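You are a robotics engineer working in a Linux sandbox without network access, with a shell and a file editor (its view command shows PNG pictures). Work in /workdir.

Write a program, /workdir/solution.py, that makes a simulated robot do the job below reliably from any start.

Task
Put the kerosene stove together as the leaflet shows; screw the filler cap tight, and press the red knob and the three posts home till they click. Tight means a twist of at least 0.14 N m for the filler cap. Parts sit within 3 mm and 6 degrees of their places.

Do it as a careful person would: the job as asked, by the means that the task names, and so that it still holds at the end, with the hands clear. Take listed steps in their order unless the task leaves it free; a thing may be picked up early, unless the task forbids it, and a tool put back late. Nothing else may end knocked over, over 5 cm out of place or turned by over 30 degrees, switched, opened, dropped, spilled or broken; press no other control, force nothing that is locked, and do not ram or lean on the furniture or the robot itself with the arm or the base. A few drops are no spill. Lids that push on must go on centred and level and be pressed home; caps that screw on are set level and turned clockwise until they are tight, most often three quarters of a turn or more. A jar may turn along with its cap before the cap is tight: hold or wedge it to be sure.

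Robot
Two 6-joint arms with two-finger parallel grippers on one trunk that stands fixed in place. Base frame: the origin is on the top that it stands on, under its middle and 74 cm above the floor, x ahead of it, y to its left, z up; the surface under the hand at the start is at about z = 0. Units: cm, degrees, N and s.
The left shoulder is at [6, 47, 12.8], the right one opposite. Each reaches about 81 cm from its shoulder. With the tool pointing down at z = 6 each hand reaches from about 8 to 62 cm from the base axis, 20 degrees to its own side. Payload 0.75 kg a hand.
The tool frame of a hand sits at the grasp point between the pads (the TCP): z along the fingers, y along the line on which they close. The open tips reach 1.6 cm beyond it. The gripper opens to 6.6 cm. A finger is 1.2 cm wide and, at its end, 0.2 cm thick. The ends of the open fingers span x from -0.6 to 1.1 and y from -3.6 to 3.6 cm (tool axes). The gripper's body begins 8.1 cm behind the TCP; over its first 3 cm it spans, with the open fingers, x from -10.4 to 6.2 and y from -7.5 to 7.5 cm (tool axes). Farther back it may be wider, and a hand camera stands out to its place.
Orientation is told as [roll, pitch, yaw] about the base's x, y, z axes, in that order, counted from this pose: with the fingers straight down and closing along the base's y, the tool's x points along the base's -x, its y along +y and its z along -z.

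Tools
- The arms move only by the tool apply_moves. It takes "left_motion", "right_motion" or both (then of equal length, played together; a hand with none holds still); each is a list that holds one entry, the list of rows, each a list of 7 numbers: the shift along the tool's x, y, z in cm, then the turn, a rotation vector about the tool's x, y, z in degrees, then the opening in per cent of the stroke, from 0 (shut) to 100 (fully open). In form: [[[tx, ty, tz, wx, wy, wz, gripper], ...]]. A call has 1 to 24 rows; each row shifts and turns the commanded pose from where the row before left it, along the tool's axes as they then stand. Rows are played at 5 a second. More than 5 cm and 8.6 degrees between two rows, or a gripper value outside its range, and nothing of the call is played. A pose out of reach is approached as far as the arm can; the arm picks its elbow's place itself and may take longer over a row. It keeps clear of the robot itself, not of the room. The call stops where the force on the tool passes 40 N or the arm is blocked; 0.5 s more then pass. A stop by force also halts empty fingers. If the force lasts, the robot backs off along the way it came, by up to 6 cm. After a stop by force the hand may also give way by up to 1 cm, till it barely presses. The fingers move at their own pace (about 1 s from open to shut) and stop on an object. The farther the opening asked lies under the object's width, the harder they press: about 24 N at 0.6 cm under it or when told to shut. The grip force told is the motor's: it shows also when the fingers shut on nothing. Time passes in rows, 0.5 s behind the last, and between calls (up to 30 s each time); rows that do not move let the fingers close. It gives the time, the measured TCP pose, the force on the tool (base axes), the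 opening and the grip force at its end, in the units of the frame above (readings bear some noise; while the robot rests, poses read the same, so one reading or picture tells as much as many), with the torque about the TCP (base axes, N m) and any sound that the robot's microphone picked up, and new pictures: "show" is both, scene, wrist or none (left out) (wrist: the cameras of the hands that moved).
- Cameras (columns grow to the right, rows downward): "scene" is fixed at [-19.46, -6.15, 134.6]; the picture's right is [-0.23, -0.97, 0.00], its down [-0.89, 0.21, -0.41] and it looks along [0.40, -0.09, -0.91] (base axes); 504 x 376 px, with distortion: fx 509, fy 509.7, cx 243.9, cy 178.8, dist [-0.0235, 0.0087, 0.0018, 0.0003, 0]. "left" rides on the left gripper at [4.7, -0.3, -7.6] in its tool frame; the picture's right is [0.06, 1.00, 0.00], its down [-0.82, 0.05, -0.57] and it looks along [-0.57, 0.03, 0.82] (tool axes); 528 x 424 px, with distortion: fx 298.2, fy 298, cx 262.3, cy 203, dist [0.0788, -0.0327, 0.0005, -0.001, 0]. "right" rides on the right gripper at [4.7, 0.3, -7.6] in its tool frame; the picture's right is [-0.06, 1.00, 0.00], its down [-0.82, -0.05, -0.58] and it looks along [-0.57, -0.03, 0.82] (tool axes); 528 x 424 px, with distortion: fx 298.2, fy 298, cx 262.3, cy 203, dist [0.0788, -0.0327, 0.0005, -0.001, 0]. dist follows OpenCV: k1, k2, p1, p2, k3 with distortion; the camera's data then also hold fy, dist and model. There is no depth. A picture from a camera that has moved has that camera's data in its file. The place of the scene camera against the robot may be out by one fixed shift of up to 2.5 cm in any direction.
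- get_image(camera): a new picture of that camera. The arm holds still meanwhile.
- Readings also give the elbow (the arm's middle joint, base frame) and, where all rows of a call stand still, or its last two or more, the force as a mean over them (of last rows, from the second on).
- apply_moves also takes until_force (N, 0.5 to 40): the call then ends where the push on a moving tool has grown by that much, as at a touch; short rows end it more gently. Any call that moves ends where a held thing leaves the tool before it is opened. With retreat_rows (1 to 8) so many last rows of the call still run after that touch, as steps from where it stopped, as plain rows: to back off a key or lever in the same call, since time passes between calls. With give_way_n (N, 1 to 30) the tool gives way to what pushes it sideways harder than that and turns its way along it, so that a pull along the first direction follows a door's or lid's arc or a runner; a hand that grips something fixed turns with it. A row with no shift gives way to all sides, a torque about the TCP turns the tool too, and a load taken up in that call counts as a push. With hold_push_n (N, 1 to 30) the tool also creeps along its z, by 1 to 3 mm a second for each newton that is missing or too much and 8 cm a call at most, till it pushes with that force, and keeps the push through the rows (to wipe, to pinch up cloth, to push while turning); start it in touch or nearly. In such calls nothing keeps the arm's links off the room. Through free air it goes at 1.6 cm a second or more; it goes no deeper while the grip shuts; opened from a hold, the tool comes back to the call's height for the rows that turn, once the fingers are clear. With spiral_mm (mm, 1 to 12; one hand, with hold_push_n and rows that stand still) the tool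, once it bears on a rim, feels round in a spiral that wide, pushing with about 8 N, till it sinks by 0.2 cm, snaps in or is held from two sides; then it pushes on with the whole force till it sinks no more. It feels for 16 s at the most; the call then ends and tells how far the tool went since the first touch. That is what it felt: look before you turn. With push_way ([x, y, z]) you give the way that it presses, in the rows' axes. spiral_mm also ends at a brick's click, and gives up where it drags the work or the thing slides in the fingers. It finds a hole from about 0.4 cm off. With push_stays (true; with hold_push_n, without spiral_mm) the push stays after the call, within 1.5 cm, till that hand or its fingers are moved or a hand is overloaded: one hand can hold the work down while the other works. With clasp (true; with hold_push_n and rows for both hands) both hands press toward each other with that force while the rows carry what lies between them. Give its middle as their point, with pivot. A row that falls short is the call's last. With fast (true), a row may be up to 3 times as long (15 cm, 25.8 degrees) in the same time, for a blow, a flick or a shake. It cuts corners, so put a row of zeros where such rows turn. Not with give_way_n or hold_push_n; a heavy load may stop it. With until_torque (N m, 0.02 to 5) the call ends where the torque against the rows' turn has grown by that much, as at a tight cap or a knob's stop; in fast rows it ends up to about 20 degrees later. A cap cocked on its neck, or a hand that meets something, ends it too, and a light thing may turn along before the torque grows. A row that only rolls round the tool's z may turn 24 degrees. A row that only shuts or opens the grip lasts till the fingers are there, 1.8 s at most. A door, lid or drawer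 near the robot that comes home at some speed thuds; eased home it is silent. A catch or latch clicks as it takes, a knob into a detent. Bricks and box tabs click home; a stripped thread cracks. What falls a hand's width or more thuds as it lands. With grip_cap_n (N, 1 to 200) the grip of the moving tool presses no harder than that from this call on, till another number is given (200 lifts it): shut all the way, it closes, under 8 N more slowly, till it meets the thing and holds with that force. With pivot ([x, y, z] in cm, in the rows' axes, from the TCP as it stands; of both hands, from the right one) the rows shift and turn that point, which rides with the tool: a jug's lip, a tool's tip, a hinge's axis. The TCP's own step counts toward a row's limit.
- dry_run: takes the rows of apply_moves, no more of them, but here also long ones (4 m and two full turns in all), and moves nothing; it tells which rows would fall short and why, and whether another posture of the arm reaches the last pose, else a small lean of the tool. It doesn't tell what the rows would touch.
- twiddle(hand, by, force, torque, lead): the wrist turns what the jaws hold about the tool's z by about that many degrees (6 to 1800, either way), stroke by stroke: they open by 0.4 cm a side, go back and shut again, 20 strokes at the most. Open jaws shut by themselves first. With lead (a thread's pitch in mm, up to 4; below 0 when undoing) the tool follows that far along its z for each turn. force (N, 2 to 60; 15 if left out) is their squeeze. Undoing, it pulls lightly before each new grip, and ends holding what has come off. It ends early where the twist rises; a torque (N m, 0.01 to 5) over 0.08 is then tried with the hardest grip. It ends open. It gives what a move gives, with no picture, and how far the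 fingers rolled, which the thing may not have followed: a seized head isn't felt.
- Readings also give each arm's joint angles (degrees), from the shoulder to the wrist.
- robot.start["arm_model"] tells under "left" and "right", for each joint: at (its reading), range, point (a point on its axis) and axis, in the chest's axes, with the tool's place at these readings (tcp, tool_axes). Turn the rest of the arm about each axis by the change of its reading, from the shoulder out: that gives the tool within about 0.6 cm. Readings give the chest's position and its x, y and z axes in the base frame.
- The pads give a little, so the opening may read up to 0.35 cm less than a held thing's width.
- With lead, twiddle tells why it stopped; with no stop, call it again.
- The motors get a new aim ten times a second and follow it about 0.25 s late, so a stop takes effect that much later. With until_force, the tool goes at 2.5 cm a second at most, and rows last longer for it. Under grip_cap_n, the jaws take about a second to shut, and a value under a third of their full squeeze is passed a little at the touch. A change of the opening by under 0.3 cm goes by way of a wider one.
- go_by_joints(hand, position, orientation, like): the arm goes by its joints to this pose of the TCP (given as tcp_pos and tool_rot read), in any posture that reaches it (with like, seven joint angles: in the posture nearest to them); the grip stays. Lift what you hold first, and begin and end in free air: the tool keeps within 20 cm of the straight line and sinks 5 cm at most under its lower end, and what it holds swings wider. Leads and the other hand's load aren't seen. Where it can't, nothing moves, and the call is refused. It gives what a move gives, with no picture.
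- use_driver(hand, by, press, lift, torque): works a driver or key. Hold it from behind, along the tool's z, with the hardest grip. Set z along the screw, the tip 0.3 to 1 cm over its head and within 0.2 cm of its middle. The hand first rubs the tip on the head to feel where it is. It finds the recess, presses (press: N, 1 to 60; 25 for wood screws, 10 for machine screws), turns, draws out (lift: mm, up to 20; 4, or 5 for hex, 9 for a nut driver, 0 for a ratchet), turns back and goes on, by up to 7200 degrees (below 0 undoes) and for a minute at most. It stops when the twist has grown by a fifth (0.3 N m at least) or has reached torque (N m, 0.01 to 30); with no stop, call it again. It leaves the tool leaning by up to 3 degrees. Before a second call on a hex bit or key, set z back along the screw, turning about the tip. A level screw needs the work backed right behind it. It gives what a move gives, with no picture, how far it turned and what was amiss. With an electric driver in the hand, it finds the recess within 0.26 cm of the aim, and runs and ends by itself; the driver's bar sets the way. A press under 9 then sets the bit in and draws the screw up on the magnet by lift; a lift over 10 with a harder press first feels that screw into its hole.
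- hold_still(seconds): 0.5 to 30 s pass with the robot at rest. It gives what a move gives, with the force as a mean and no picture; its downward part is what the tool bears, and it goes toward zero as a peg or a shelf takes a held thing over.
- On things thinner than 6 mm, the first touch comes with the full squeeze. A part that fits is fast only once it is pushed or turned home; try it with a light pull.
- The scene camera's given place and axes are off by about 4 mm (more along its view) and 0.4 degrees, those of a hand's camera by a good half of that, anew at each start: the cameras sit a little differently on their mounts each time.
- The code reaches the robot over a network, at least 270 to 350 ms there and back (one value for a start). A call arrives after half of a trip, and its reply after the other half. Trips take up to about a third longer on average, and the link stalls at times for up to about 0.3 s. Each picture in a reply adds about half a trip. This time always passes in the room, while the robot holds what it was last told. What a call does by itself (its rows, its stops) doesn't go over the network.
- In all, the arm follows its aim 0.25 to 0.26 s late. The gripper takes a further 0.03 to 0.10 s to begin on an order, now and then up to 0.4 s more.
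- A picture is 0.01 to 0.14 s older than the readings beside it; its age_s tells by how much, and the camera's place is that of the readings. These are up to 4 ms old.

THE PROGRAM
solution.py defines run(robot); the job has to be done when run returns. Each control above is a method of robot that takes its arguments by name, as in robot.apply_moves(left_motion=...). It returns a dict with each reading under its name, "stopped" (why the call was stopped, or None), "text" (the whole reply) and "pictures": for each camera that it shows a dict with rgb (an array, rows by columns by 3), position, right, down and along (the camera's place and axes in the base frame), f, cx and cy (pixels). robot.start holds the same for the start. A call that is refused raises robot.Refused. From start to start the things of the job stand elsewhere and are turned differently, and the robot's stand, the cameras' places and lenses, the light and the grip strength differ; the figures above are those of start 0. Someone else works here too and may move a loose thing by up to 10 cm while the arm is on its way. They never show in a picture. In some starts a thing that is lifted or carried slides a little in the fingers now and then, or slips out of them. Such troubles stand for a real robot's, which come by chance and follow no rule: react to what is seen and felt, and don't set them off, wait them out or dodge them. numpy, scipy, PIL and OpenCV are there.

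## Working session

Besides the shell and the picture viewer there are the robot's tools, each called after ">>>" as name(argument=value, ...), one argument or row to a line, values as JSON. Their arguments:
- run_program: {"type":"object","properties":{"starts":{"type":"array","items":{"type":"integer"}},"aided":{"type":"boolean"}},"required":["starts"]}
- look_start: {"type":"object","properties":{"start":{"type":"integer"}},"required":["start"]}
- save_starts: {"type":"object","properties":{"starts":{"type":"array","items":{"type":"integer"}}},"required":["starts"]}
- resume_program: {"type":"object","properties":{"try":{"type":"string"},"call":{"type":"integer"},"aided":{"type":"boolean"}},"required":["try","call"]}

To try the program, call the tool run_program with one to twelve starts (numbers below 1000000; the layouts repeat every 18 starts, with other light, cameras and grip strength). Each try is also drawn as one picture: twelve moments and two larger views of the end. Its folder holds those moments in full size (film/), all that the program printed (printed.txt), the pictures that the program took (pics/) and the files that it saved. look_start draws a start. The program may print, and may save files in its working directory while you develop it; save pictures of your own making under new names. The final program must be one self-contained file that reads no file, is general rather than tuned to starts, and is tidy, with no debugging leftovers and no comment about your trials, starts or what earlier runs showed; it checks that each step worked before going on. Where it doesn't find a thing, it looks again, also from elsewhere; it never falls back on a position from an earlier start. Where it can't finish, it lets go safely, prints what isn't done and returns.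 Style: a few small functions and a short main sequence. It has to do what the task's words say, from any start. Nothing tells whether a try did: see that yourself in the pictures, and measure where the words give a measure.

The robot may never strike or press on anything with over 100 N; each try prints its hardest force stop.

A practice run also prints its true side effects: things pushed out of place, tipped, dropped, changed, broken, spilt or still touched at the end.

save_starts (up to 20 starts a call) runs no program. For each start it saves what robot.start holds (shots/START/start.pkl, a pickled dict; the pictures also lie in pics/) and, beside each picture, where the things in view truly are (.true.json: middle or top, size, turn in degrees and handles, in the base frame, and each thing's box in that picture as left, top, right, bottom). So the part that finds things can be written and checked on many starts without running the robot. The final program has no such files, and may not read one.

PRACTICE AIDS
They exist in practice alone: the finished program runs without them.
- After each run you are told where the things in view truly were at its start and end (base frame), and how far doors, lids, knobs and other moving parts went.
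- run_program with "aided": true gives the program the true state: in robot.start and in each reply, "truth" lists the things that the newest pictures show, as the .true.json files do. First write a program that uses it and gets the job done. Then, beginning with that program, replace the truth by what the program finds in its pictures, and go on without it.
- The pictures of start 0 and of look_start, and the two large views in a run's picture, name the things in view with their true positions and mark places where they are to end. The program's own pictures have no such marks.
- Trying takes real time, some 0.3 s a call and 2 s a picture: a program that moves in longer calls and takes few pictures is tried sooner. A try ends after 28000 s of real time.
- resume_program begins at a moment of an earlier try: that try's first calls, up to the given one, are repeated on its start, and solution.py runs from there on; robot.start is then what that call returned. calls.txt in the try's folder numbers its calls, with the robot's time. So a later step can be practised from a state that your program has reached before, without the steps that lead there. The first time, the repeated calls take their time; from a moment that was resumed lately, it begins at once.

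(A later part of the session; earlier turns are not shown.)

```bash
cd /workdir && cat src/d_arm.py src/e_parts.py src/f_plan.py
```

```text
# ---------------------------------------------------------------- arms

JOINTS = [0, 1, 3, 4, 5, 6]
FRICTION = np.array([0.27, 0.45, 0.52, 0.18, 0.2, 0.25])   # how far each joint trails its command
YIELD = 0.115                                              # how far a joint gives to 1 N at a lever of 1 cm a degree
STROKE = 6.59


class Arm:
    """One arm: its joints, where its tool and camera truly are, and moves that allow for sag and friction."""

    def __init__(self, robot, side):
        self.robot, self.side = robot, side
        model, chest = robot.start["arm_model"][side], np.array(robot.start["chest position"])
        self.zero, self.limits, points, axes = (np.array(model[k], float)[JOINTS] for k in ("at", "range", "point", "axis"))
        self.points, self.axes = points + chest, axes / norm(axes, axis=1, keepdims=True)
        self.twists = np.array([np.r_[np.c_[np.cross(np.eye(3), a), np.cross(p, a)], np.zeros((1, 4))]
                                for p, a in zip(self.points, self.axes)])
        self.home = pose(*(model["tcp"] + chest))
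        self.home[:3, :3] = Rotation.from_matrix(np.transpose(model["tool_axes"])).as_matrix()
        self.errors = np.zeros(12)      # of the joints' zeros, then of the hand's mount
        self.base = np.eye(4)           # brings what this arm sees into line with the other
        self.sag = np.array([0, 0.7, 0.55, 0, 0.05, 0])
        self.opening, self.heard = STROKE, ""
        self.load, self.held = None, None   # the part in the fingers, and its pose in the tool frame
        self.read(robot.start)
        view = View(robot.start["pictures"][side])
        self.camera_mount, self.tool_mount = inv(self.reading) @ view.pose, np.eye(4)
        self.find_fingers(view)
        self.command, self.adrift, self.calibrated = self.reading, True, False

    def links(self, q):
        angles = np.radians(q - self.zero)[:, None, None]
        turns = np.eye(4) + np.sin(angles) * self.twists + (1 - np.cos(angles)) * self.twists @ self.twists
        return list(accumulate(turns, np.matmul))

    def forward(self, q):
        return self.links(q)[-1] @ self.home

    def slopes(self, q):
        """How the tool shifts and turns with each joint."""
        links = self.links(q)
        axes = np.array([link[:3, :3] @ axis for link, axis in zip(links, self.axes)])
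        levers = (links[-1] @ self.home)[:3, 3] - [apply(link, point) for link, point in zip(links, self.points)]
        return np.c_[np.radians(np.cross(axes, levers)), axes].T

    def inverse(self, T, q):
        for _ in range(25):
            now, slopes = self.forward(q), self.slopes(q)
            miss = np.r_[T[:3, 3] - now[:3, 3], now[:3, :3] @ between(now, T)[3:]]
            if abs(miss).max() < 1e-3:
                return q
            step = np.linalg.solve(slopes.T @ slopes + 1e-5 * np.eye(6), slopes.T @ miss)
            q = q + step * min(1, 40 / abs(step).max())
        raise OutOfReach("a pose is out of reach")

    def hand(self, q, errors=None):
        errors = self.errors if errors is None else errors
        return self.base @ self.forward(q + errors[:6]) @ pose(*errors[6:])

    def tool(self, q=None):
        return self.hand(self.q if q is None else q) @ self.tool_mount

    def solve(self, tool, near=None):
        """The joint readings at which the fingers truly are at this pose."""
        T = inv(self.base) @ tool @ inv(pose(*self.errors[6:]) @ self.tool_mount)
        if near is None:
            x, y, _ = apply(T, (0, 0, -20)) - self.points[1]
            q = self.inverse(T, np.array([self.axes[0, 2] * np.degrees(np.arctan2(y, x)), 10, 80, 0, 80, 0]))
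            q[5] = (q[5] + 180) % 360 - 180
        else:
            q = self.inverse(T, near + self.errors[:6])
        q = q - self.errors[:6]
        if (q < self.limits[:, 0] + 2).any() or (q > self.limits[:, 1] - 2).any():
            raise OutOfReach("a pose is beyond a joint's range")
        return q

    def read(self, reply):
        self.reply, self.width = reply, reply[self.side + "_width"]
        self.reading = pose(*reply[self.side + "_tcp_pos"]) @ DOWN
        self.reading[:3, :3] = Rotation.from_euler("xyz", reply[self.side + "_tool_rot"], degrees=True).as_matrix() @ DOWN[:3, :3]
        self.q = self.inverse(self.reading, np.array(reply[self.side + "_joint angles"], float)[JOINTS])

    def find_fingers(self, view):
        """Measures where the fingers are against the camera."""
        guess = view.pose @ inv(self.camera_mount)
        fits = [fit([view], finger_edges(self.width), guess, [0.3] * 6, start=guess @ pose(*shift), reaches=(6, 4, 3, 2, 1, 1))
                for shift in grid(0.3, 0.3)]
        self.tool_mount = inv(guess) @ max(fits, key=lambda found: found.score).pose

    def look(self):
        self.play([], show="wrist")
        view = View(self.reply["pictures"][self.side])
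        view.q, view.pose = self.q, self.hand(self.q) @ self.camera_mount
        view.mask_fingers(self.tool(), self.width)
        return view

    def settle(self):
        """Sets the command anew, in free air, after the robot has changed it by itself."""
        self.command, self.adrift = self.forward(self.q - self.sag), False
        angles = Rotation.from_matrix((self.command @ DOWN)[:3, :3]).as_euler("xyz", degrees=True)
        self.read(self.robot.go_by_joints(hand=self.side, position=self.command[:3, 3].tolist(), orientation=angles.tolist()))

    def allows(self, path):
        """Whether the robot can follow a path without meeting itself."""
        poses = [self.command] + [self.forward(q - self.sag) for q in path[::-(len(path) // 24 + 1)][::-1]]
        rows = [[*between(a, b).tolist(), 100] for a, b in zip(poses, poses[1:])]
        return "short" not in self.robot.dry_run(**{self.side + "_motion": [rows]})["text"]

    def send(self, rows, **options):
        """Plays rows at the present opening. Returns whether they ran to their end."""
        for first in range(0, len(rows), 24):
            batch = np.round(rows[first:first + 24], 5).tolist()
            motion = {self.side + "_motion": [[[*row, 100 * self.opening / STROKE] for row in batch]]}
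            self.read(self.robot.apply_moves(**motion, **options))
            self.heard += str(self.reply.get("heard", ""))
            whole = not self.reply["stopped"] and "short by" not in self.reply["text"]
            self.command = reduce(np.matmul, [pose(*row) for row in batch], self.command) if whole else self.reading
            self.adrift |= not whole
            if self.load and not self.holds(self.load):
                part, self.load = self.load, None
                part.pose, part.lost = None, True
                raise Trouble(f"the {part.name} has left the fingers")
            if not whole:
                return False
        return True

    def play(self, path, opening=None, rest=1, push=0.0, **options):
        """Leads the joints through a list of angles, a row for each, bearing down with so many newtons."""
        self.opening = self.opening if opening is None else min(opening, STROKE)
        command, rows = self.command, []
        for before, q in zip([self.q, *path], path):
            lead = FRICTION * np.clip((q - before) * len(path) / 0.12, -1, 1) - push * YIELD * self.slopes(q)[2]
            aim = self.forward(q - self.sag + lead)
            for left in range(int(max(norm(between(command, aim).reshape(2, 3), axis=1) / (4.9, 8.5))), -1, -1):
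                rows.append(between(command, aim) / (left + 1))
                command = command @ pose(*rows[-1])
        if not self.send(rows + [np.zeros(6)] * rest, **options):
            raise Trouble("the arm was stopped")
        note_play(self, rows, path)

    def straight(self, goal, pace=2.0, q=None):
        """The joint angles along the straight way to a pose, so many cm apart."""
        path = [self.q if q is None else q]
        start = self.tool(path[0])
        way = between(start, goal)
        rows = int(max(norm(way[:3]) / pace, norm(way[3:]) / 6)) + 1
        for row in range(1, rows + 1):
            path.append(self.solve(start @ pose(*way * row / rows), path[-1]))
        return path[1:]

    def line(self, goal, pace=2.0, **options):
        self.play(self.straight(goal, pace), **options)

    def press(self, force):
        """Shifts the command till the motors bear straight down with so many newtons."""
        excess = np.subtract(self.reply[self.side + "_force"], (0, 0, force))
        aim = self.forward(self.inverse(self.command, self.q) + YIELD * excess @ self.slopes(self.q)[:3])
        self.send([between(self.command, aim), *np.zeros((2, 6))])
        note("press", force, self.reply[self.side + "_force"], self.tool()[:3, 3])

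    def grip(self, opening):
        """Shuts the fingers as the arm stands, or takes the strain off the arm and opens them."""
        self.play([self.q] if opening else [], opening, rest=5)

    def holds(self, part):
        return max(part.width - 0.5, 0.07) < self.width < part.width + 0.5

    def load_pose(self):
        return self.tool() @ self.held

    def learn_sag(self, goal):
        self.sag = self.sag + 0.35 * np.clip(self.q - goal, -1.5, 1.5)


# ---------------------------------------------------------------- parts

@dataclass(eq=False)
class Part:
    name: str
    shape: Shape
    seat: np.ndarray = None     # its place, in the tank's frame
    depth: float = 0.0          # from the first touch down to the seat
    width: float = 0.0          # between the fingers
    level: float = 0.0          # of the pads' middle, above the part's foot
    offset: float = 0.0         # of the grip from the part's axis
    phase: float = 0.0          # the turn from the part's y axis to the line on which the fingers close
    symmetry: int = 0           # the least turn that leaves it the same; 0 where it is round
    clicks: bool = False
    hole: np.ndarray = None     # its place in the rack
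    pose: np.ndarray = None     # where it was last seen
    lost: bool = True           # whether it has to be looked for
    placed: bool = False        # whether it stands on the stove
    turned: float = 0.0         # how far it has been screwed on


def all_parts():
    """The parts in the leaflet's order."""
    return [Part("knob", rod(1.29, 0.03, 1.97), *around(7.9, [SPINDLE_ANGLE], 5.35), 1.05, 2.6, 1.25, clicks=True),
            Part("cap", rod(1.385, 0.05, 1.8), *around(7.9, [NECK_ANGLE], 5.8), 0.45, 2.8, 1.25),
            *(Part("tube", TUBE, seat, 1.8, 1.2, 3.7, hole=hole)
              for seat, hole in zip(around(3.4, WICK_ANGLES, 5.0), TUBE_HOLES)),
            Part("plate", PLATE, pose(z=8.6), 1.5, 4.1, 1.5, phase=30, symmetry=60),
            Part("shield", sleeve(6.06, 5.85, 6), pose(z=8.88), 0.45, 0.2, 5.3, offset=5.93),
            Part("wide sleeve", sleeve(4.61, 4.31, 7.2), pose(z=8.88), 0.35, 0.3, 6.5, offset=4.46),
            Part("narrow sleeve", sleeve(2.39, 2.12, 7.2), pose(z=8.88), 1.75, 4.8, 6.8),
            Part("spreader", SPREADER, pose(z=15.45), 0.65, 1.6, 2.05),
            *(Part("post", POST, seat, 1.2, 1.2, 11.1, clicks=True, hole=hole)
              for seat, hole in zip(around(8.1, (60, 300, 180), 5.0), POST_HOLES)),
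            Part("ring", RING, pose(z=17.15), 1.15, 5.2, 1.5, offset=6.75, phase=-90, symmetry=120)]


class Job:
    """What is known of the table, and the arms that work on it."""

    def __init__(self, robot):
        self.right, self.left = Arm(robot, "right"), Arm(robot, "left")
        self.tank, self.rack, self.parts = Part("tank", TANK, symmetry=360), Part("rack", RACK), all_parts()
        self.fence, self.far, self.side = np.zeros((0, 3)), 0, 0

    def stove(self, without=None):
        return sum((part.shape.at(part.seat) for part in self.parts if part.placed and part is not without), TANK)

    def full_rack(self, without=None):
        return sum((part.shape.at(part.hole) for part in self.parts if part.hole is not None and part is not without), RACK)

    def shapes(self, without=None):
        """The shape of each thing that stands on the table by itself."""
        loose = [part for part in self.parts
                 if part.hole is None and not part.placed and part not in (without, self.right.load, self.left.load)]
        return {self.tank: self.stove(without), self.rack: self.full_rack(without), **{part: part.shape for part in loose}}

    def things(self, without=None):
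        """Shape and pose of all whose place is known."""
        return [(shape, thing.pose) for thing, shape in self.shapes(without).items() if not thing.lost]

    def obstacles(self, without=None):
        body = copies(ARM_BASE, [pose(*arm.points[0, :2]) for arm in (self.right, self.left)]) + rod(5, 0, 40)
        seen = [apply(thing.pose, shape.surface()) for thing, shape in self.shapes(without).items() if thing.pose is not None]
        return np.vstack([self.fence, body.surface(), *seen])

    def fence_in(self):
        """Keeps the hands over the ground that the parts take up: walls and the leaflet stand beyond it."""
        points = np.vstack([apply(T, shape.surface()) for shape, T in self.things()])
        self.far, self.side = max(self.far, points[:, 0].max() + 3), min(self.side, points[:, 1].min() - 2)
        self.fence = np.array([(self.far + 0.2 * z, y, z) for y in range(-75, 40, 4) for z in range(2, 28, 4)]
                              + [(x, self.side, z) for x in range(0, 65, 4) for z in range(2, 45, 4)])


# ---------------------------------------------------------------- planning

PAD = pose(0.27, 0, 0.8)    # the middle of the pads, in the tool frame
PARKED = np.array([0, -3, 83, 0, 100, 0])


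def clearance(arm, q, width, obstacles):
    """How far the arm and its load are from the obstacles."""
    tool, links = arm.tool(q), arm.links(q)
    local = apply(inv(tool), obstacles)
    local = local[norm(local, axis=1) < 26]
    gaps = [body_gap(local, width), 2.5 * finger_gap(local, width)]
    elbow, wrist = apply(links[2], arm.points[2]), apply(links[4], arm.points[4])
    for a, b in (((arm.points[1] + elbow) / 2, elbow), (elbow, wrist), (wrist, apply(tool, (0, 0, -13)))):
        along = np.clip((obstacles - a) @ (b - a) / norm(b - a) ** 2, 0, 1)
        gaps.append(norm(obstacles - a - np.outer(along, b - a), axis=1) - 3.5)
    return min(np.min(gap, initial=9) for gap in gaps)


def load_clearance(arm, q, obstacles):
    if not arm.load:
        return 9
    radius, top = arm.load.shape.size()
    local = apply(inv(arm.tool(q) @ arm.held), obstacles)
    return np.maximum(norm(local[:, :2], axis=1) - radius, abs(local[:, 2] - top / 2) - top / 2).min()


def strain(arm, tool, width, obstacles, headroom=4):
    """How awkward it is to work at a pose and above it: near things, stretched, folded or twisted."""
    try:
        q = arm.solve(tool)
        elbow = min(q[2], arm.solve(raised(tool, headroom), q)[2])
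    except OutOfReach:
        return np.inf
    gap = clearance(arm, q, width, obstacles)
    bends = np.maximum([(60 - elbow) / 20, (q[2] - 145) / 10, (35 - q[4]) / 15, (abs(q[5]) - 130) / 25], 0)
    return np.inf if gap < 0 or elbow < 24 else 12 * np.exp(-gap / 0.9) + bends @ bends + abs(q[5]) / 200


def gape(part):
    return min(part.width + 1.8, STROKE)


def grips(part):
    """Poses of the tool in the part's frame, with what each one's lean costs. A post's foot has to stay in sight."""
    for lean, flip in product(range(-16, 41, 8), (0, 180) if part.offset else (0,)):
        level = min(part.level, 3.1 / np.sin(np.radians(max(lean, 1)))) if part.name == "post" else part.level
        at = pose(rz=part.phase) @ pose(0, part.offset, level, rz=flip)
        yield at @ pose(ry=-lean) @ DOWN @ inv(PAD), ((lean - 8) / (20 if lean > 0 else 12)) ** 2


def headroom(job, part):
    """The height over its seat at which a part is brought in."""
    return max(job.stove().size()[1] + 1.5 - part.seat[2, 3], part.depth + 3)


def turns(job, arm, part, place, grip, width):
    """The poses of a part that look the same at a place, each with its cost, those first that are easy to reach and see."""
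    obstacles, stove, options = job.obstacles(part), job.stove().at(job.tank.pose), []
    on_stove = norm((job.tank.pose - place)[:2, 3]) < 9
    for angle in range(0, 360, part.symmetry or 15):
        T = place @ pose(rz=angle)
        tool, inward = T @ grip, (job.tank.pose - T)[:2, 3]
        hidden = part.width < 3 and stove.hides(apply(T, [(0, 0, part.depth + 0.2)]), apply(tool, arm.camera_mount[:3, 3]))[0]
        behind = max(inward @ tool[:2, 0], 0) * on_stove
        options.append((strain(arm, tool, width, obstacles, headroom(job, part) if on_stove else 4) + 3 * hidden + 0.15 * behind, T))
    return sorted(options, key=lambda option: option[0])


def grip_options(job, arm, part, goal):
    """The ways to take a part from where it is to a goal, the easiest first: cost, grip and the part's pose."""
    options = []
    for grip, cost in grips(part):
        takes = turns(job, arm, part, part.pose, grip, gape(part))[:4]
        if takes[0][0] < np.inf:
            put = turns(job, arm, part, goal, grip, part.width + 0.7)[0][0]
            options += [(cost + take + put, grip, start) for take, start in takes if take + put < np.inf]
    return sorted(options, key=lambda option: option[0])


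def routes(job, arm, goal):
    """Clear ways to a goal of the joints, the best first. The shoulder lifts the arm over what stands between."""
    obstacles, options = job.obstacles(), []
    way = np.linspace(0, 1, 201)[:, None]
    hump = np.clip(np.minimum(way, 1 - way) / 0.25, 0, 1)
    progress = (1 - np.cos(np.pi * np.clip(1.25 * way - 0.125, 0, 1))) / 2
    for lift in range(0, 43, 6):
        path = arm.q + (goal - arm.q) * progress - hump * (0, lift, 0, 0, 0, 0)
        rows = np.r_[0, np.cumsum(norm(np.diff(path, axis=0) / (4.5, 4.5, 6, 8, 7, 8), axis=1))]
        even = np.linspace(0, rows[-1], int(rows[-1]) + 3)[1:]
        path = np.transpose([np.interp(even, rows, angles) for angles in path.T])
        gaps = np.array([min(clearance(arm, q, arm.opening, obstacles), load_clearance(arm, q, obstacles)) for q in path])
        if gaps.min() > min(gaps[0] - 0.01, gaps[-1] - 0.01, 0.3):
            low = sum(max(20 - arm.tool(q)[2, 3], 0) for q in path) * (not arm.load)
            options.append((np.exp(-gaps).sum() + lift / 30 + low / 30, list(path)))
    return [path for _, path in sorted(options, key=lambda option: option[0])]


def travel(job, arm, goal, beyond=()):
    """Goes to a goal of the joints, if the robot can get there and go on through the angles beyond."""
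    if arm.adrift:
        arm.settle()
    for path in routes(job, arm, goal)[:3] if clearance(arm, goal, arm.opening, job.obstacles()) > 0 else ():
        if arm.allows(path + list(beyond)):
            arm.play(path)
            arm.learn_sag(goal)
            return True
    return False


def go(job, arm, goal):
    if not travel(job, arm, goal):
        raise Trouble("there is no clear way")
```

```bash
cd /workdir && cat src/g_find.py src/h_handle.py
```

```text
# ---------------------------------------------------------------- finding things

CLEAR = 0.36    # the least score of a fit that is believed
FREE = (1.5, 1.5, 1.5, 4, 4, 4)
LOOKOUTS = ([(waist, -3, 83, 0, 121, 0) for waist in (-20, 0, 20, 40, 60, 80)]
            + [(waist, 23, 52, 0, 111, 0) for waist in (75, 60, 45, 20, -10)])
STANDPOINTS = [(30, -40, -10, 0), (27, 10, -15, -15), (30, 30, 20, 15), (26, 0, 0, 10),
               (27, 80, 0, -18), (26, 60, 25, 0), (26, -30, 25, 0), (27, -75, 5, 18)]
TABLE = np.stack(np.meshgrid(np.arange(6, 62, 0.5), np.arange(-76, 36, 0.5), [0], indexing="ij"), -1)[:, :, 0]


def camera_at(arm, target, distance, azimuth, lean, roll=0.0):
    """The tool's pose from which the camera sees a point, just beyond the fingertips. Azimuth 0 leans to the shoulder."""
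    x, y = np.subtract(target[:2], arm.points[0, :2])
    T = pose(*target, rz=np.degrees(np.arctan2(y, x)) + azimuth) @ pose(ry=-lean) @ pose(rx=roll) @ DOWN
    return T @ pose(*(distance * np.array([0.42, 0, -0.91]) - (4.7, 0, -7.6)))


def adjust(arm, thing, sightings):
    """Finds the arm's errors, and the pose of a thing, that best explain the sightings. Returns what is left over."""
    scale = np.r_[[1.5] * 6, [0.3] * 3, [2.0] * 3, 3, 3, 10]
    floor = np.diag(np.square([0.03, 0.03, 0.05, 0.12, 0.12, 0.12]))
    roots = [np.linalg.cholesky(inv(inv(weight + 1e-3 * np.eye(6)) + floor)).T for _, _, weight in sightings]

    def place(x):
        return thing.pose @ pose(x[12], x[13], rz=x[14])

    def misses(y):
        x = y * scale
        seen = [root @ between(arm.hand(q, x[:12]) @ arm.camera_mount @ T, place(x)) for (q, T, _), root in zip(sightings, roots)]
        return np.r_[np.ravel(seen), y]
    found = least_squares(misses, np.r_[arm.errors, 0, 0, 0] / scale, loss="soft_l1", f_scale=2)
    arm.errors, thing.pose = found.x[:12] * scale[:12], place(found.x * scale)
    note("adjust", arm.errors, thing.pose[:2, 3], heading(thing.pose), "rms", np.sqrt(np.mean(found.fun[:-15] ** 2)))
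    return np.sqrt(np.mean(found.fun[:-15] ** 2))


def calibrate(job, arm, thing):
    """Looks at a thing from several sides to learn how far the arm truly is from its readings."""
    shape, known, sightings, misses = job.shapes()[thing], thing.pose, [], 0
    for standpoint in STANDPOINTS:
        with suppress(Trouble):
            go(job, arm, arm.solve(camera_at(arm, apply(thing.pose, (0, 0, 5)), *standpoint)))
            view = arm.look()
            found = search([view], shape, thing.pose, 6 if len(sightings) < 2 else 3, (-6, -2, 2, 6), spread=FREE)
            found = fit([view], shape, found.pose, FREE)
            note_view(f"cal {found.score:.2f}", view, (shape, found.pose))
            if found.score > 0.4:
                sightings.append((view.q, inv(view.pose) @ found.pose, found.weight))
                misses = adjust(arm, thing, sightings)
    if misses > 1.5 or len(sightings) < (6 if arm is job.right else 2):
        arm.errors, thing.pose, thing.lost = np.zeros(12), known, True
        raise Trouble(f"the {thing.name} has moved or was not seen clearly")
    if arm is job.left:
        arm.base, thing.pose = known @ inv(thing.pose), known
    arm.calibrated = True


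def chart(views, shape, z=0.0):
    """How well the views bear out a shape at each spot of the table."""
    def score(tile):
        middle = tile.mean((0, 1))
        seeing = [view for view in views if view.share(tile[::9, ::9]) > 0]
        return support(seeing, shape, raised(pose(*middle), z), (tile - middle).reshape(-1, 3), pitch=1).reshape(tile.shape[:2])
    return np.block([[score(tile) for tile in np.split(strip, 8, axis=1)] for strip in np.split(TABLE, 4)])


def peaks(scores, count):
    for _ in range(count):
        best = TABLE[np.unravel_index(np.argmax(scores), scores.shape)]
        scores = np.where(norm(TABLE - best, axis=2) < 2.5, -1, scores)
        yield pose(*best)


def best_fit(views, shape, guesses, radius=0.5, turns=(0,), others=(), spread=LYING):
    """The best fit near any of the guesses, each in the three views that show most of it."""
    fits = [search(sorted(views, key=lambda view: -view.share(apply(T, shape.surface())))[:3], shape, T, radius, turns, others, spread)
            for T in guesses]
    merits = [found.score * support(views, shape, found.pose, np.zeros((1, 3)), others)[0] for found in fits]
    note("   fits", [(round(float(f.score), 2), round(float(m), 3), *f.pose[:2, 3].round().astype(int).tolist()) for f, m in zip(fits, merits)])
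    return upright(fits[np.argmax(merits)].pose, guesses[0][2, 3]) if max(merits, default=0) > 0.085 else None


def redness(views, points, percentile=50):
    """The ratio of red to green that the views show at some points."""
    colours = np.vstack([(0, 0, 0), *(view.rgb[v, u][shown] for view in views for v, u, shown in [view.lookup(view.pixels(points))])])
    return np.percentile((colours[:, 0] + 10) / (colours[:, 1] + 10), percentile)


def find(job, views, part, shape):
    """Searches the whole table for a part, with bare wood round it, where nothing else is known to stand."""
    scores, (radius, top), wood = chart(views, shape), shape.size(), redness(views, TABLE[20:70:4, 30:170:4])
    for other, T in job.things(part) + [(ARM_BASE, pose(*arm.points[0])) for arm in (job.right, job.left)]:
        scores[norm((TABLE - T[:3, 3])[..., :2], axis=2) < min(other.size()[0], 9) + 0.8 * radius] = -1
    guesses = [T for T in peaks(scores, 3 if radius > 6 else 10)
               if redness(views, apply(T, rod(radius + 2, 0, 0).surface())) > 0.9 * wood
               and (redness(views, apply(T, grid(0.9, 0.3) + (0, 0, top)), 90) > 1.3 * wood) == (part.name == "knob")]
    return best_fit(views, shape, guesses[:5], turns=range(0, part.symmetry or 1, 5), others=job.things(part))


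def find_rack(job, views):
    """Searches for the pattern in which the tubes and posts stand."""
    parts = [part for part in job.parts if part.hole is not None]
    if not parts:
        return None
    charts, options = {name: chart(views, shape, 0.5) for name, shape in {part.name: part.shape for part in parts}.items()}, []
    for angle in range(0, 360, 3):
        steps = [np.rint(-2 * (pose(rz=angle) @ part.hole)[:2, 3]).astype(int) for part in parts]
        scores = sum(np.roll(charts[part.name], step, axis=(0, 1)) for part, step in zip(parts, steps))
        options.append((scores.max(), next(peaks(scores, 1)) @ pose(rz=angle)))
    options.sort(key=lambda option: -option[0])
    return best_fit(views, job.full_rack(), [T for _, T in options[:4]])


def look_round(job, arm, offset):
    """Pictures of the whole table, from the lookouts shifted by some joint angles."""
    views = []
    for angles in LOOKOUTS:
        if travel(job, arm, np.add(angles, offset)):
            views.append(arm.look())
            if arm.load:
                views[-1].mask_shape(arm.load.shape, arm.load_pose())
    return views


def calibrate_on_tank(job, arm, views):
    sightings = (best_fit([view], TANK, list(peaks(chart([view], TANK), 1)), 1, range(0, 360, 5), spread=FREE)
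                 for view in sorted(views, key=lambda view: -view.share(grid(12, 2) + (33, -22, 5))))
    job.tank.pose = next((T for T in sightings if T is not None), None)
    if job.tank.pose is None:
        raise Trouble("the tank was not found")
    calibrate(job, arm, job.tank)
    for view in views:
        view.pose = arm.hand(view.q) @ arm.camera_mount


def locate_all(job, views):
    """Checks each thing where it was, then searches for the others, the largest first."""
    shapes = job.shapes()
    for thing, shape in shapes.items():
        found = None if thing.pose is None else best_fit(views, shape, [thing.pose], 1.5, (-4, 0, 4))
        thing.pose, thing.lost = thing.pose if found is None else found, found is None
    for thing, shape in sorted(shapes.items(), key=lambda item: -item[1].size()[0]):
        if thing.lost:
            found = find_rack(job, views) if thing is job.rack else find(job, views, thing, shape)
            thing.pose, thing.lost = thing.pose if found is None else found, found is None
        note("survey", thing.name, None if thing.lost else (thing.pose[:2, 3], round(heading(thing.pose))))


def survey(job):
    """Looks over the table, and again from elsewhere if a thing is missing. The first time, it calibrates the arm."""
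    arm, views = job.right, []
    for offset in ((0, 0, 0, 0, 0, 0), (10, 0, 0, 0, -8, 0)):
        views += look_round(job, arm, offset)
        if not arm.calibrated:
            calibrate_on_tank(job, arm, views)
        locate_all(job, views)
        if not any(thing.lost for thing in job.shapes()):
            break
    note_views(views, *job.things())
    if not job.tank.lost:
        job.fence_in()


# ---------------------------------------------------------------- picking

def backed_off(tool, distance):
    way = np.array([0, 0, 1]) - tool[:3, 2]
    return pose(*distance * way / norm(way)) @ tool


def sight_rack(job, view):
    """Measures the rack. Its pattern repeats, so places farther off are tried too."""
    near, far = (search([view], job.full_rack(), job.rack.pose, radius, (-4, 0, 4)) for radius in (2, 10))
    found = far if far.score > 1.15 * near.score and far.points > near.points / 2 else near
    note("rack", found.score, found.points, between(job.rack.pose, found.pose), "far", far.score)
    job.rack.lost = found.score < 0.28
    if job.rack.lost:
        raise Trouble("the rack is not where it was")
    job.rack.pose = upright(found.pose, 0)
    return found.pose


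def sight(job, arm, part):
    """Measures a part from close by."""
    view = arm.look()
    if part.hole is not None:
        rack = sight_rack(job, view)
        guess = rack @ part.hole @ pose(rz=heading(part.pose) - heading(rack))
        found = fit([view], part.shape, guess, (0.05, 0.05, 0.03, 1.5, 1.5, 0.1), [(job.full_rack(part), rack)])
    else:
        radius, spread = (2.5, LYING) if part.pose[2, 3] < 1 else (0.7, (0.5, 0.5, 0.3, 2, 2, 3))
        found = search([view], part.shape, part.pose, radius, (-8, -4, 0, 4, 8) if part.symmetry else (0,), job.things(part), spread)
    note("found", found.score, found.points, between(part.pose, found.pose))
    note_view(f"pre {part.name} {found.score:.2f}", view, (part.shape, found.pose), *job.things(part)[:2])
    moved, part.pose, part.lost = norm((found.pose - part.pose)[:3, 3]), found.pose, found.score < CLEAR
    if part.lost or moved > 2:
        raise Trouble(f"the {part.name} is not where it was")


def approach(job, arm, part, options):
    """Goes near a part for the first of the grips that the robot can get to. Returns that grip."""
    for cost, grip, start in options:
        with suppress(OutOfReach):
            goal = arm.solve(backed_off(start @ grip, 6))
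            note("grasp", part.name, "cost", cost, "lean", 180 - tilt(grip), "heading", heading(start), start[:3, 3])
            if travel(job, arm, goal, beyond=arm.straight(raised(start @ grip, -0.3), 3, goal)):
                part.pose = start
                return grip
    raise Trouble(f"the {part.name} is out of reach")


def grasp(job, arm, part, options):
    """Takes a part and lifts it."""
    grip = approach(job, arm, part, options)
    sight(job, arm, part)
    tool = part.pose @ grip
    arm.line(backed_off(tool, 3), opening=gape(part), until_force=14)
    arm.learn_sag(arm.solve(backed_off(tool, 3), arm.q))
    arm.line(tool, pace=1, until_force=14)
    note("at grip", between(tool, arm.tool()))
    arm.grip(0)
    note("closed", arm.width, arm.reply[arm.side + "_grip_force"], "off", between(tool, arm.tool()))
    if not arm.holds(part):
        arm.grip(gape(part))
        raise Trouble(f"the fingers missed the {part.name}")
    held = inv(arm.tool()) @ part.pose
    arm.load, arm.held, part.hole = part, pose(y=-(held @ grip @ PAD)[1, 3]) @ held, None
    arm.line(raised(arm.tool(), 4), pace=1)


def measure_load(arm, view, others=()):
    """Finds from a picture how the part sits in the fingers, also after it has slid down or swung."""
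    part, guess, pad = arm.load, arm.load_pose(), upright(arm.tool() @ PAD)
    view = view.unmasked() if part.shape.size()[0] < part.width / 2 + 0.1 else view
    axis, loose = ((0, 0, 0.25), (0.1, 0.05, 1, 1, 2, 3)) if part.offset else ((0, 1, 0), (0.3, 0.05, 1, 1, 15, 1.5))
    swung = [pad @ pose(0, 0, 0, *np.multiply(axis, angle)) @ inv(pad) @ guess for angle in range(-16, 17, 2)]
    starts = likeliest([view], part.shape, swung, np.outer(np.arange(-1, 1.3, 0.1), (0, 0, -1)), others, 0.25)
    kept = fit([view], part.shape, guess, (0.15, 0.05, 0.2, 1, 3, 2), others, guess, inv(guess) @ pad, (6, 4, 3, 2, 1.5, 1, 1))
    slid = max((fit([view], part.shape, guess, loose, others, start, inv(guess) @ pad) for start in starts[:8]),
               key=lambda found: found.score - norm(between(pad, found.pose @ inv(guess) @ pad) / (15, 50, 30, 450, 400, 450)))
    found = slid if slid.score > kept.score + 0.06 else kept
    note("load", found.score, found.points, between(pad, found.pose @ inv(guess) @ pad), "kept", kept.score, "slid", slid.score)
    arm.held = inv(arm.tool()) @ found.pose


def release(arm):
    """Opens the fingers, and draws them up and back to where the camera sees the part."""
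    part, tool = arm.load, arm.tool()
    part.pose, arm.load = arm.load_pose(), None
    arm.grip(part.width + 0.7)
    arm.line(raised(arm.tool(), 3.2))
    arm.line(backed_off(tool, 7), opening=STROKE)


def set_down(job, arm, place):
    """Stands the held part on the table."""
    place = turns(job, arm, arm.load, place, inv(arm.held), gape(arm.load))[0][1]
    go(job, arm, arm.solve(raised(place, 4) @ inv(arm.held)))
    measure_load(arm, arm.look())
    arm.line(raised(place, 0.8) @ inv(arm.held))
    for height in np.arange(0.3, -1.3, -0.3):
        arm.line(raised(place, height) @ inv(arm.held))
        note("set down", height, arm.load_pose()[2, 3], arm.reply[arm.side + "_force"])
        if arm.reply[arm.side + "_force"][2] > 5:
            break
    part = arm.load
    release(arm)
    part.pose = upright(part.pose, 0)


def free_spots(job, part, arm):
    """Places on the table with room for a part, those first that this arm and the right arm reach best."""
    spots, obstacles = TABLE[::4, ::4].reshape(-1, 3), job.obstacles(part)
    room = np.array([norm(obstacles[:, :2] - spot[:2], axis=1).min() for spot in spots]) - part.shape.size()[0]
    reach = [norm(spots[:, :2] - hand.points[0, :2], axis=1) for hand in (job.right, arm)]
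    cost = np.maximum(reach[0] - 45, 0) ** 2 + np.maximum(reach[1] - 50, 0) ** 2 + 15 * np.maximum(9 - room, 0) ** 2
    return [pose(*spots[i]) for i in np.argsort(cost) if room[i] > 3 and 15 < spots[i, 0] < 52 and -60 < spots[i, 1] < 20]


def put_down(job, arm):
    """Stands what the hand holds, if anything, on a free spot."""
    for spot in free_spots(job, arm.load, arm)[:20:4] if arm.load else ():
        with suppress(Trouble):
            if arm.load:
                set_down(job, arm, spot)


def park(job, arm):
    put_down(job, arm)
    go(job, arm, PARKED)


def pass_over(job, part):
    """The left arm stands a part where the right arm can take it."""
    arm = job.left
    go(job, job.right, PARKED)
    if not arm.calibrated:
        calibrate(job, arm, job.rack)
    for spot in free_spots(job, part, arm)[:12:3]:
        options = grip_options(job, arm, part, spot)
        note("spot", spot[:2, 3], [option[0] for option in options[:1]])
        if options:
            grasp(job, arm, part, options)
            set_down(job, arm, spot)
            break
    go(job, arm, PARKED)


def fetch(job, part):
    """Gets a part into the right hand."""
    if part.hole is not None:
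        part.pose = job.rack.pose @ part.hole
    seat = job.tank.pose @ part.seat
    options = grip_options(job, job.right, part, seat)
    if part.hole is None and norm(part.pose[:2, 3] - job.right.points[0, :2]) > 58 and not (options and options[0][0] < 7):
        pass_over(job, part)
        options = grip_options(job, job.right, part, seat)
    grasp(job, job.right, part, options)
```

```bash
cd /workdir && cat src/i_fit.py src/z_notes.py && cat build.py
```

```text
# ---------------------------------------------------------------- fitting

TIGHT = 0.14    # N m


def find_stove(job, view, part, at):
    """The pose of the stove as a picture shows it beside a part that stands or hangs at a pose."""
    stove, others, spread = job.stove(part), [(part.shape, at)], (0.2, 0.2, 0.08, 0.15, 0.15, 0.7)
    found = fit([view], stove, job.tank.pose, spread, others)
    if found.points < 80:
        return job.tank.pose
    moved = search([view], stove, job.tank.pose, 2, (0,) if found.score > 0.4 else (-6, -3, 0, 3, 6), others, spread)
    found = moved if moved.score > 1.15 * found.score else found
    note("stove", found.score, found.points, between(job.tank.pose, found.pose))
    note_view(f"{part.name} {found.score:.2f} {found.points}", view, (part.shape, at), (stove, found.pose))
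    job.tank.lost = found.score < 0.3
    if job.tank.lost:
        raise Trouble("the stove is not where it was")
    job.tank.pose = upright(found.pose, 0)
    return found.pose


def trim(arm, seat):
    """Brings the held part over its seat by the wrist alone, whose joints have the least friction."""
    def miss(q):
        now = arm.tool(q) @ arm.held
        return np.r_[(seat - now)[:2, 3], 0.05 * between(now, seat)[5]]
    for _ in range(4):
        note("trim", miss(arm.q), "tilt", between(seat, arm.load_pose())[3:5], "z", (arm.load_pose() - seat)[2, 3])
        if norm(miss(arm.q)) < 0.06:
            break
        slopes = np.transpose([miss(arm.q) - miss(arm.q + step) for step in np.eye(6)[3:]])
        step = np.linalg.solve(slopes.T @ slopes + 1e-4 * np.eye(3), slopes.T @ miss(arm.q))
        arm.play([arm.q + np.r_[0, 0, 0, np.clip(0.8 * step, -2, 2)]])


def bring_over(job, arm):
    """Carries the held part over the stove. Returns its seat in the tank's frame, turned as it will go on."""
    part = arm.load
    for cost, seat in turns(job, arm, part, job.tank.pose @ part.seat, inv(arm.held), part.width + 0.7)[:6]:
        local, above = inv(job.tank.pose) @ seat, pose(z=headroom(job, part))
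        with suppress(OutOfReach):
            if part.name == "plate" and travel(job, arm, arm.solve(raised(above @ seat, 4) @ inv(arm.held) @ pose(9))):
                find_stove(job, arm.look(), part, arm.load_pose())
            if cost < np.inf and travel(job, arm, arm.solve(above @ job.tank.pose @ local @ inv(arm.held))):
                return local
    raise Trouble(f"the {part.name} cannot be brought to its seat")


def hover(job, arm):
    """Brings the held part, level and centred, to just above its seat. Returns the seat."""
    part, local = arm.load, bring_over(job, arm)
    for gap in (2.0, 0.45, 0.45, 0.45):
        view = arm.look()
        measure_load(arm, view, [(job.stove(), job.tank.pose)])
        seat = upright(find_stove(job, view, part, arm.load_pose()) @ local)
        miss = between(raised(seat, part.depth + 0.45), arm.load_pose())
        if (abs(miss) < (0.35, 0.35, 0.35, 1.2, 1.2, 2)).all():
            break
        goal = raised(seat, part.depth + gap) @ inv(arm.held)
        arm.line(goal)
        arm.learn_sag(arm.solve(goal, arm.q))
    trim(arm, seat)
    return seat


def lower(arm, seat, height, push=0.0):
    """Takes the held part straight down to a height over its seat. Returns the height at which it is held up, if it is."""
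    arm.line(pose(*(raised(seat, height) - arm.load_pose())[:3, 3]) @ arm.tool(), pace=0.4, push=push)
    note("lower", height, push, "rel", between(seat, arm.load_pose()), "F", arm.reply["right_force"], "w", arm.width)
    reached = (arm.load_pose() - seat)[2, 3]
    return reached if arm.reply[arm.side + "_force"][2] > 4.5 or reached > height + 0.35 else -np.inf


def put_on(job, arm):
    """Seats the held part and lets go of it."""
    part = arm.load
    seat = hover(job, arm)
    if part.depth > 0.8 and lower(arm, seat, part.depth - 0.55) > part.depth - 0.35:
        raise Trouble(f"the {part.name} has caught on a rim")
    if part.clicks:
        arm.heard = ""
        lower(arm, seat, 0, push=4)
        for force in range(8, 21, 3):
            if "snap" not in arm.heard:
                arm.press(force)
        if "snap" not in arm.heard:
            raise Trouble(f"the {part.name} has not clicked")
    else:
        if part.depth > 0.8:
            lower(arm, seat, 0.3)
            trim(arm, seat)
        if lower(arm, seat, -0.1, push=1) > 0.33:
            raise Trouble(f"the {part.name} has not gone home")
    part.seat, part.placed = inv(job.tank.pose) @ upright(seat, part.seat[2, 3]), True
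    release(arm)


def is_seated(job, view, part):
    """Measures a part that should stand in its seat."""
    stove = find_stove(job, view, part, job.tank.pose @ part.seat)
    seat = stove @ part.seat
    found = fit([view], part.shape, seat, (0.15, 0.15, 0.3, 2, 2, 2), [(job.stove(part), stove)], reaches=(8, 6, 4, 3, 2, 1, 1))
    miss = between(seat, found.pose)
    note("check", found.score, found.points, miss)
    note_view(f"check {found.score:.2f}", view, (part.shape, found.pose), (job.stove(part), stove))
    part.pose, part.lost = found.pose, found.score < 0.3
    return not part.lost and norm(miss[:2]) < 0.25 and miss[2] < 0.35 and norm(miss[3:5]) < 3


def check(job, arm, part):
    """Looks whether a part stands in its seat, from other sides too if it doesn't seem to."""
    for azimuth in (None, -45, 45):
        if azimuth:
            with suppress(Trouble):
                go(job, arm, arm.solve(camera_at(arm, apply(job.tank.pose @ part.seat, (0, 0, part.level)), 18, azimuth, 10)))
        if is_seated(job, arm.look(), part):
            note_truth(arm, part)
            return
    note_truth(arm, part)
    part.placed = False
    raise Trouble(f"the {part.name} does not sit in its place")


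def cap_grip(arm, cap, wrist, height=0.0):
    """The joint angles at which the fingers are round the cap, with the wrist turned about so far."""
    middle = apply(cap.pose, (0, 0, cap.level + height))
    x, y = middle[:2] - arm.points[0, :2]
    return arm.solve(pose(*middle, rz=np.degrees(np.arctan2(y, x)) - wrist) @ DOWN @ inv(PAD))


def sweep(arm, cap, start, end, height=0.0, push=0.0):
    """Turns the fingers about the cap's axis. Returns the torque against a clockwise turn at the end."""
    wrists = np.linspace(start, end, abs(end - start) // 8 + 2)[1:]
    arm.play([cap_grip(arm, cap, wrist, height) for wrist in wrists], rest=2, push=push)
    note("twist", end, arm.reply["right_moment"][2], arm.reply["right_force"], arm.width, (arm.tool() - arm.tool(cap_grip(arm, cap, end, height)))[:3, 3])
    return arm.reply[arm.side + "_moment"][2]


def centre_on(arm, cap):
    """Measures the cap between the open fingers, and brings them to its middle."""
    found = search([arm.look()], cap.shape, cap.pose, 0.6, spread=(0.3, 0.3, 0.15, 0.3, 0.3, 1))
    note("centre", found.score, found.points, (found.pose - cap.pose)[:3, 3], found.pose[2, 3])
    if found.score < 0.3:
        raise Trouble("the cap is not between the fingers")
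    cap.pose = upright(found.pose)
    for _ in range(3):
        miss = between(arm.tool(cap_grip(arm, cap, -140)), arm.tool())
        note("miss", miss)
        if norm(miss[:2]) > 0.12:
            arm.play([cap_grip(arm, cap, -140)])


def stroke(arm, cap, friction):
    """Grips the cap and turns it, step by step. Returns whether it has stood fast while the fingers slid round it."""
    centre_on(arm, cap)
    arm.grip(0)
    fast = []
    for wrist in range(-102, 165, 38):
        fast.append(sweep(arm, cap, wrist - 38, wrist, push=3) > friction + TIGHT)
        cap.turned += 38 * (not any(fast))
        if sum(fast[-3:]) == 2:
            break
    stands = sum(fast[-3:]) == 2
    if stands and cap.turned < 200:
        sweep(arm, cap, wrist, -165)
        arm.grip(cap.width + 1.4)
        cap.turned, cap.placed = 0, False
        raise Trouble("the cap has jammed")
    arm.grip(cap.width + 1.4)
    if not stands:
        sweep(arm, cap, wrist, -140, 0.1)
    return stands


def screw_tight(job, arm, cap):
    go(job, arm, cap_grip(arm, cap, -165, 3))
    friction = np.mean([sweep(arm, cap, wrist, wrist + 8, 3) for wrist in (-164, -156, -148)])
    arm.line(arm.tool(cap_grip(arm, cap, -140)), pace=0.8, opening=cap.width + 1.4)
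    tight = any(stroke(arm, cap, friction) for _ in range(8))
    arm.line(raised(arm.tool(), 6), opening=STROKE)
    if not tight:
        raise Trouble("the cap has not come tight")
    cap.seat[2, 3] = 5.3
    check(job, arm, cap)


# ---------------------------------------------------------------- the job

def draw_back(job):
    """Lifts the hands out of whatever they were doing, and parks the left one."""
    for arm in (job.right, job.left):
        with suppress(Trouble):
            if arm.tool()[2, 3] < 22:
                arm.line(raised(arm.tool(), 4), pace=1)
            if not arm.load:
                arm.grip(STROKE)
    park(job, job.left)


def missing(job, part):
    return [thing for thing in job.shapes() if thing.lost and thing in (job.tank, part if part.hole is None else job.rack)]


def assemble(job, part):
    """Fits one part. It tries again when a step has not worked, in the end with a new grip."""
    arm = job.right
    for tries_left in range(9, -1, -1):
        try:
            if missing(job, part):
                survey(job)
            if missing(job, part):
                raise Trouble(f"the {missing(job, part)[0].name} was not found")
            if not part.placed:
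                if not arm.load:
                    fetch(job, part)
                put_on(job, arm)
            check(job, arm, part)
            if part.name == "cap":
                screw_tight(job, arm, part)
            return
        except Trouble as trouble:
            note("TROUBLE", trouble)
            if not tries_left:
                raise
            draw_back(job)
            if tries_left in (5, 2):
                put_down(job, arm)


def run(robot):
    job = Job(robot)
    to_do = list(job.parts)
    try:
        park(job, job.left)
        while to_do:
            note_checkpoint(job, to_do[0].name)
            assemble(job, to_do[0])
            to_do.pop(0)
    except (Trouble, robot.Refused) as trouble:
        print(f"Stopped: {trouble}. Not fitted: {', '.join(part.name for part in to_do)}.")
    for arm in (job.left, job.right):
        with suppress(Trouble, robot.Refused):
            park(job, arm)
# ---- development only
import os, pickle, time, traceback
np.set_printoptions(precision=2, suppress=True, linewidth=220)
_LOG = []; _STATE = dict(n=0, clock=0.0, file=None, calls=0)
def note(*words):
    if _STATE['file'] is None: _STATE['file'] = open('log.txt', 'w')
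    print(f"[{_STATE['calls']} {_STATE['clock']:.0f}]", *[round(float(w), 2) if isinstance(w, (float, np.floating)) else w for w in words], file=_STATE['file'], flush=True)
def overlay(view, items, scale=2, others=()):
    im = (255 * (view.rgb[..., ::-1] / 255.) ** .7)
    im = cv2.resize((im * np.where(view.free, 1, .75)[..., None]).astype(np.uint8), None, fx=scale, fy=scale, interpolation=cv2.INTER_CUBIC)
    for k, (shape, T) in enumerate(items):
        uv = view.pixels(view.outline(shape, T, [*others, *[i for j, i in enumerate(items) if j != k]])[0]); uv = uv[view.lookup(uv)[2]]
        for u, v in uv: cv2.circle(im, (int(((u + .5) * scale - .5) * 16), int(((v + .5) * scale - .5) * 16)), 13, [(0, 0, 255), (255, 0, 255), (255, 255, 0), (0, 255, 255)][k % 4], -1, cv2.LINE_AA, 4)
    return np.ascontiguousarray(im[::-1, ::-1]) if view.rgb.shape[1] == 528 else im
def note_view(name, view, *items, others=()):
    os.makedirs('ov', exist_ok=True); _STATE['n'] += 1
    im = overlay(view, items, others=others); cv2.putText(im, f"{_STATE['n']} {name}", (5, 25), 0, .9, (0, 255, 255), 2)
    cv2.imwrite(f"ov/{_STATE['n']:03d}.jpg", im, [cv2.IMWRITE_JPEG_QUALITY, 88]); note('view', _STATE['n'], name)
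    _LOG.append(dict(view=name, n=_STATE['n'], call=_STATE['calls'], pose=view.pose, free=np.packbits(view.free), items=[T for _, T in items]))
def note_data(name, **data): _LOG.append(dict(data=name, call=_STATE['calls'], **data))
class Spy:
    def __init__(s, robot): s.robot, s.start, s.Refused = robot, robot.start, robot.Refused; _LOG.append(dict(start=robot.start))
    def __getattr__(s, name):
        def call(**kw):
            r = getattr(s.robot, name)(**kw); _STATE['calls'] += 1; _STATE['clock'] = r.get('clock', _STATE['clock'])
            _LOG.append(dict(call=_STATE['calls'], name=name, kw=kw, r={k: ({c: {a: b for a, b in p.items() if a != 'rgb'} for c, p in v.items()} if k == 'pictures' else v) for k, v in r.items()}))
            extra = [l for l in r['text'].split('\n') if l and not l.startswith(('clock', 'left_', 'right_', 'chest', 'right joints', 'left joints'))]
            if extra and name != 'get_image' and r['text'] != 'every row is in reach': note('  >>', name, ' | '.join(extra)[:600])
            return r
        return call
def note_run(main, robot):
    t, c = time.time(), time.process_time()
    try: main(Spy(robot))
    except Exception: note(traceback.format_exc()); print(traceback.format_exc()[-600:])
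    finally:
        note('real', time.time() - t, 'cpu', time.process_time() - c); pickle.dump(_LOG, open('log.pkl', 'wb'))
def note_play(arm, rows, path):
    if len(path): note("   play", len(rows), "miss", arm.q - path[-1], "cm", (arm.forward(arm.q) - arm.forward(path[-1]))[:3, 3], "w", arm.width, "F", arm.reply[arm.side + "_force"])
def note_views(views, *items):
    for v in views: note_view('survey', v, *items)
def note_checkpoint(job, name):
    os.makedirs('cp', exist_ok=True)
    def arm(a): return dict(vars(a), robot=None, reply={k: v for k, v in a.reply.items() if k != 'pictures'}, load=None if a.load is None else job.parts.index(a.load))
    state = {k: ([dict(vars(p), shape=None) for p in v] if k == 'parts' else dict(vars(v), shape=None) if isinstance(v, Part) else arm(v) if isinstance(v, Arm) else v) for k, v in vars(job).items()}
    pickle.dump(state, open(f"cp/{_STATE['calls']}.pkl", 'wb')); note('CHECKPOINT', _STATE['calls'], name)
def restore(robot, path):
    state = pickle.load(open(path, 'rb')); job = Job.__new__(Job); vars(job).update(state)
    job.tank, job.rack, job.parts = Part('tank', TANK, symmetry=360), Part('rack', RACK), all_parts()
    for side in ('right', 'left'):
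        a = Arm.__new__(Arm); vars(a).update(state[side]); a.robot = robot; a.base = getattr(a, 'base', np.eye(4)); setattr(job, side, a)
        if a.load is not None: a.load = job.parts[a.load]
    for p, d in zip([job.tank, job.rack, *job.parts], [state['tank'], state['rack'], *state['parts']]):
        p.pose, p.hole, p.placed, p.seat, p.lost, p.turned = d['pose'], d['hole'], d.get('placed', d.get('fitted')), d['seat'], d.get('lost', d['pose'] is None), d.get('turned', 0)
    if 'far' not in state: job.far = job.side = 0
    return job
def note_truth(arm, part, look=False):
    if 'truth' not in arm.robot.start: return
    if look: arm.look()
    T = arm.reply.get('truth') or []
    note('truth', [(t['name'], *t['centre'][:2], t['foot_top_z'][0], t['tilt'], t['yaw']) for t in T if 'tank' in t['name'] or (part.name in t['name'] and (part.pose is None or norm(np.subtract(t['centre'][:2], part.pose[:2, 3])) < 3))])
import sys,glob,re
# build.py [extra files] -> solution.py with notes;  build.py final -> clean solution.py; always writes dev/lib.py
core=''.join(open(f).read() for f in sorted(glob.glob('/workdir/src/[a-y]_*.py')))
notes=open('/workdir/src/z_notes.py').read()
open('/workdir/dev/lib.py','w').write(core+notes)
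if sys.argv[1:]==['final']:
    text=''.join(l for l in core.splitlines(True) if not re.match(r'\s*note(_\w+)?\(',l)).rstrip()+'\n'
    open('/workdir/solution.py','w').write(text)
elif sys.argv[1:]!=['lib']:
    text=core+notes+''.join(open(f).read() for f in sys.argv[1:])+'\n_main = run\ndef run(robot): note_run(_main, robot)\n'
    open('/workdir/solution.py','w').write(text)
```

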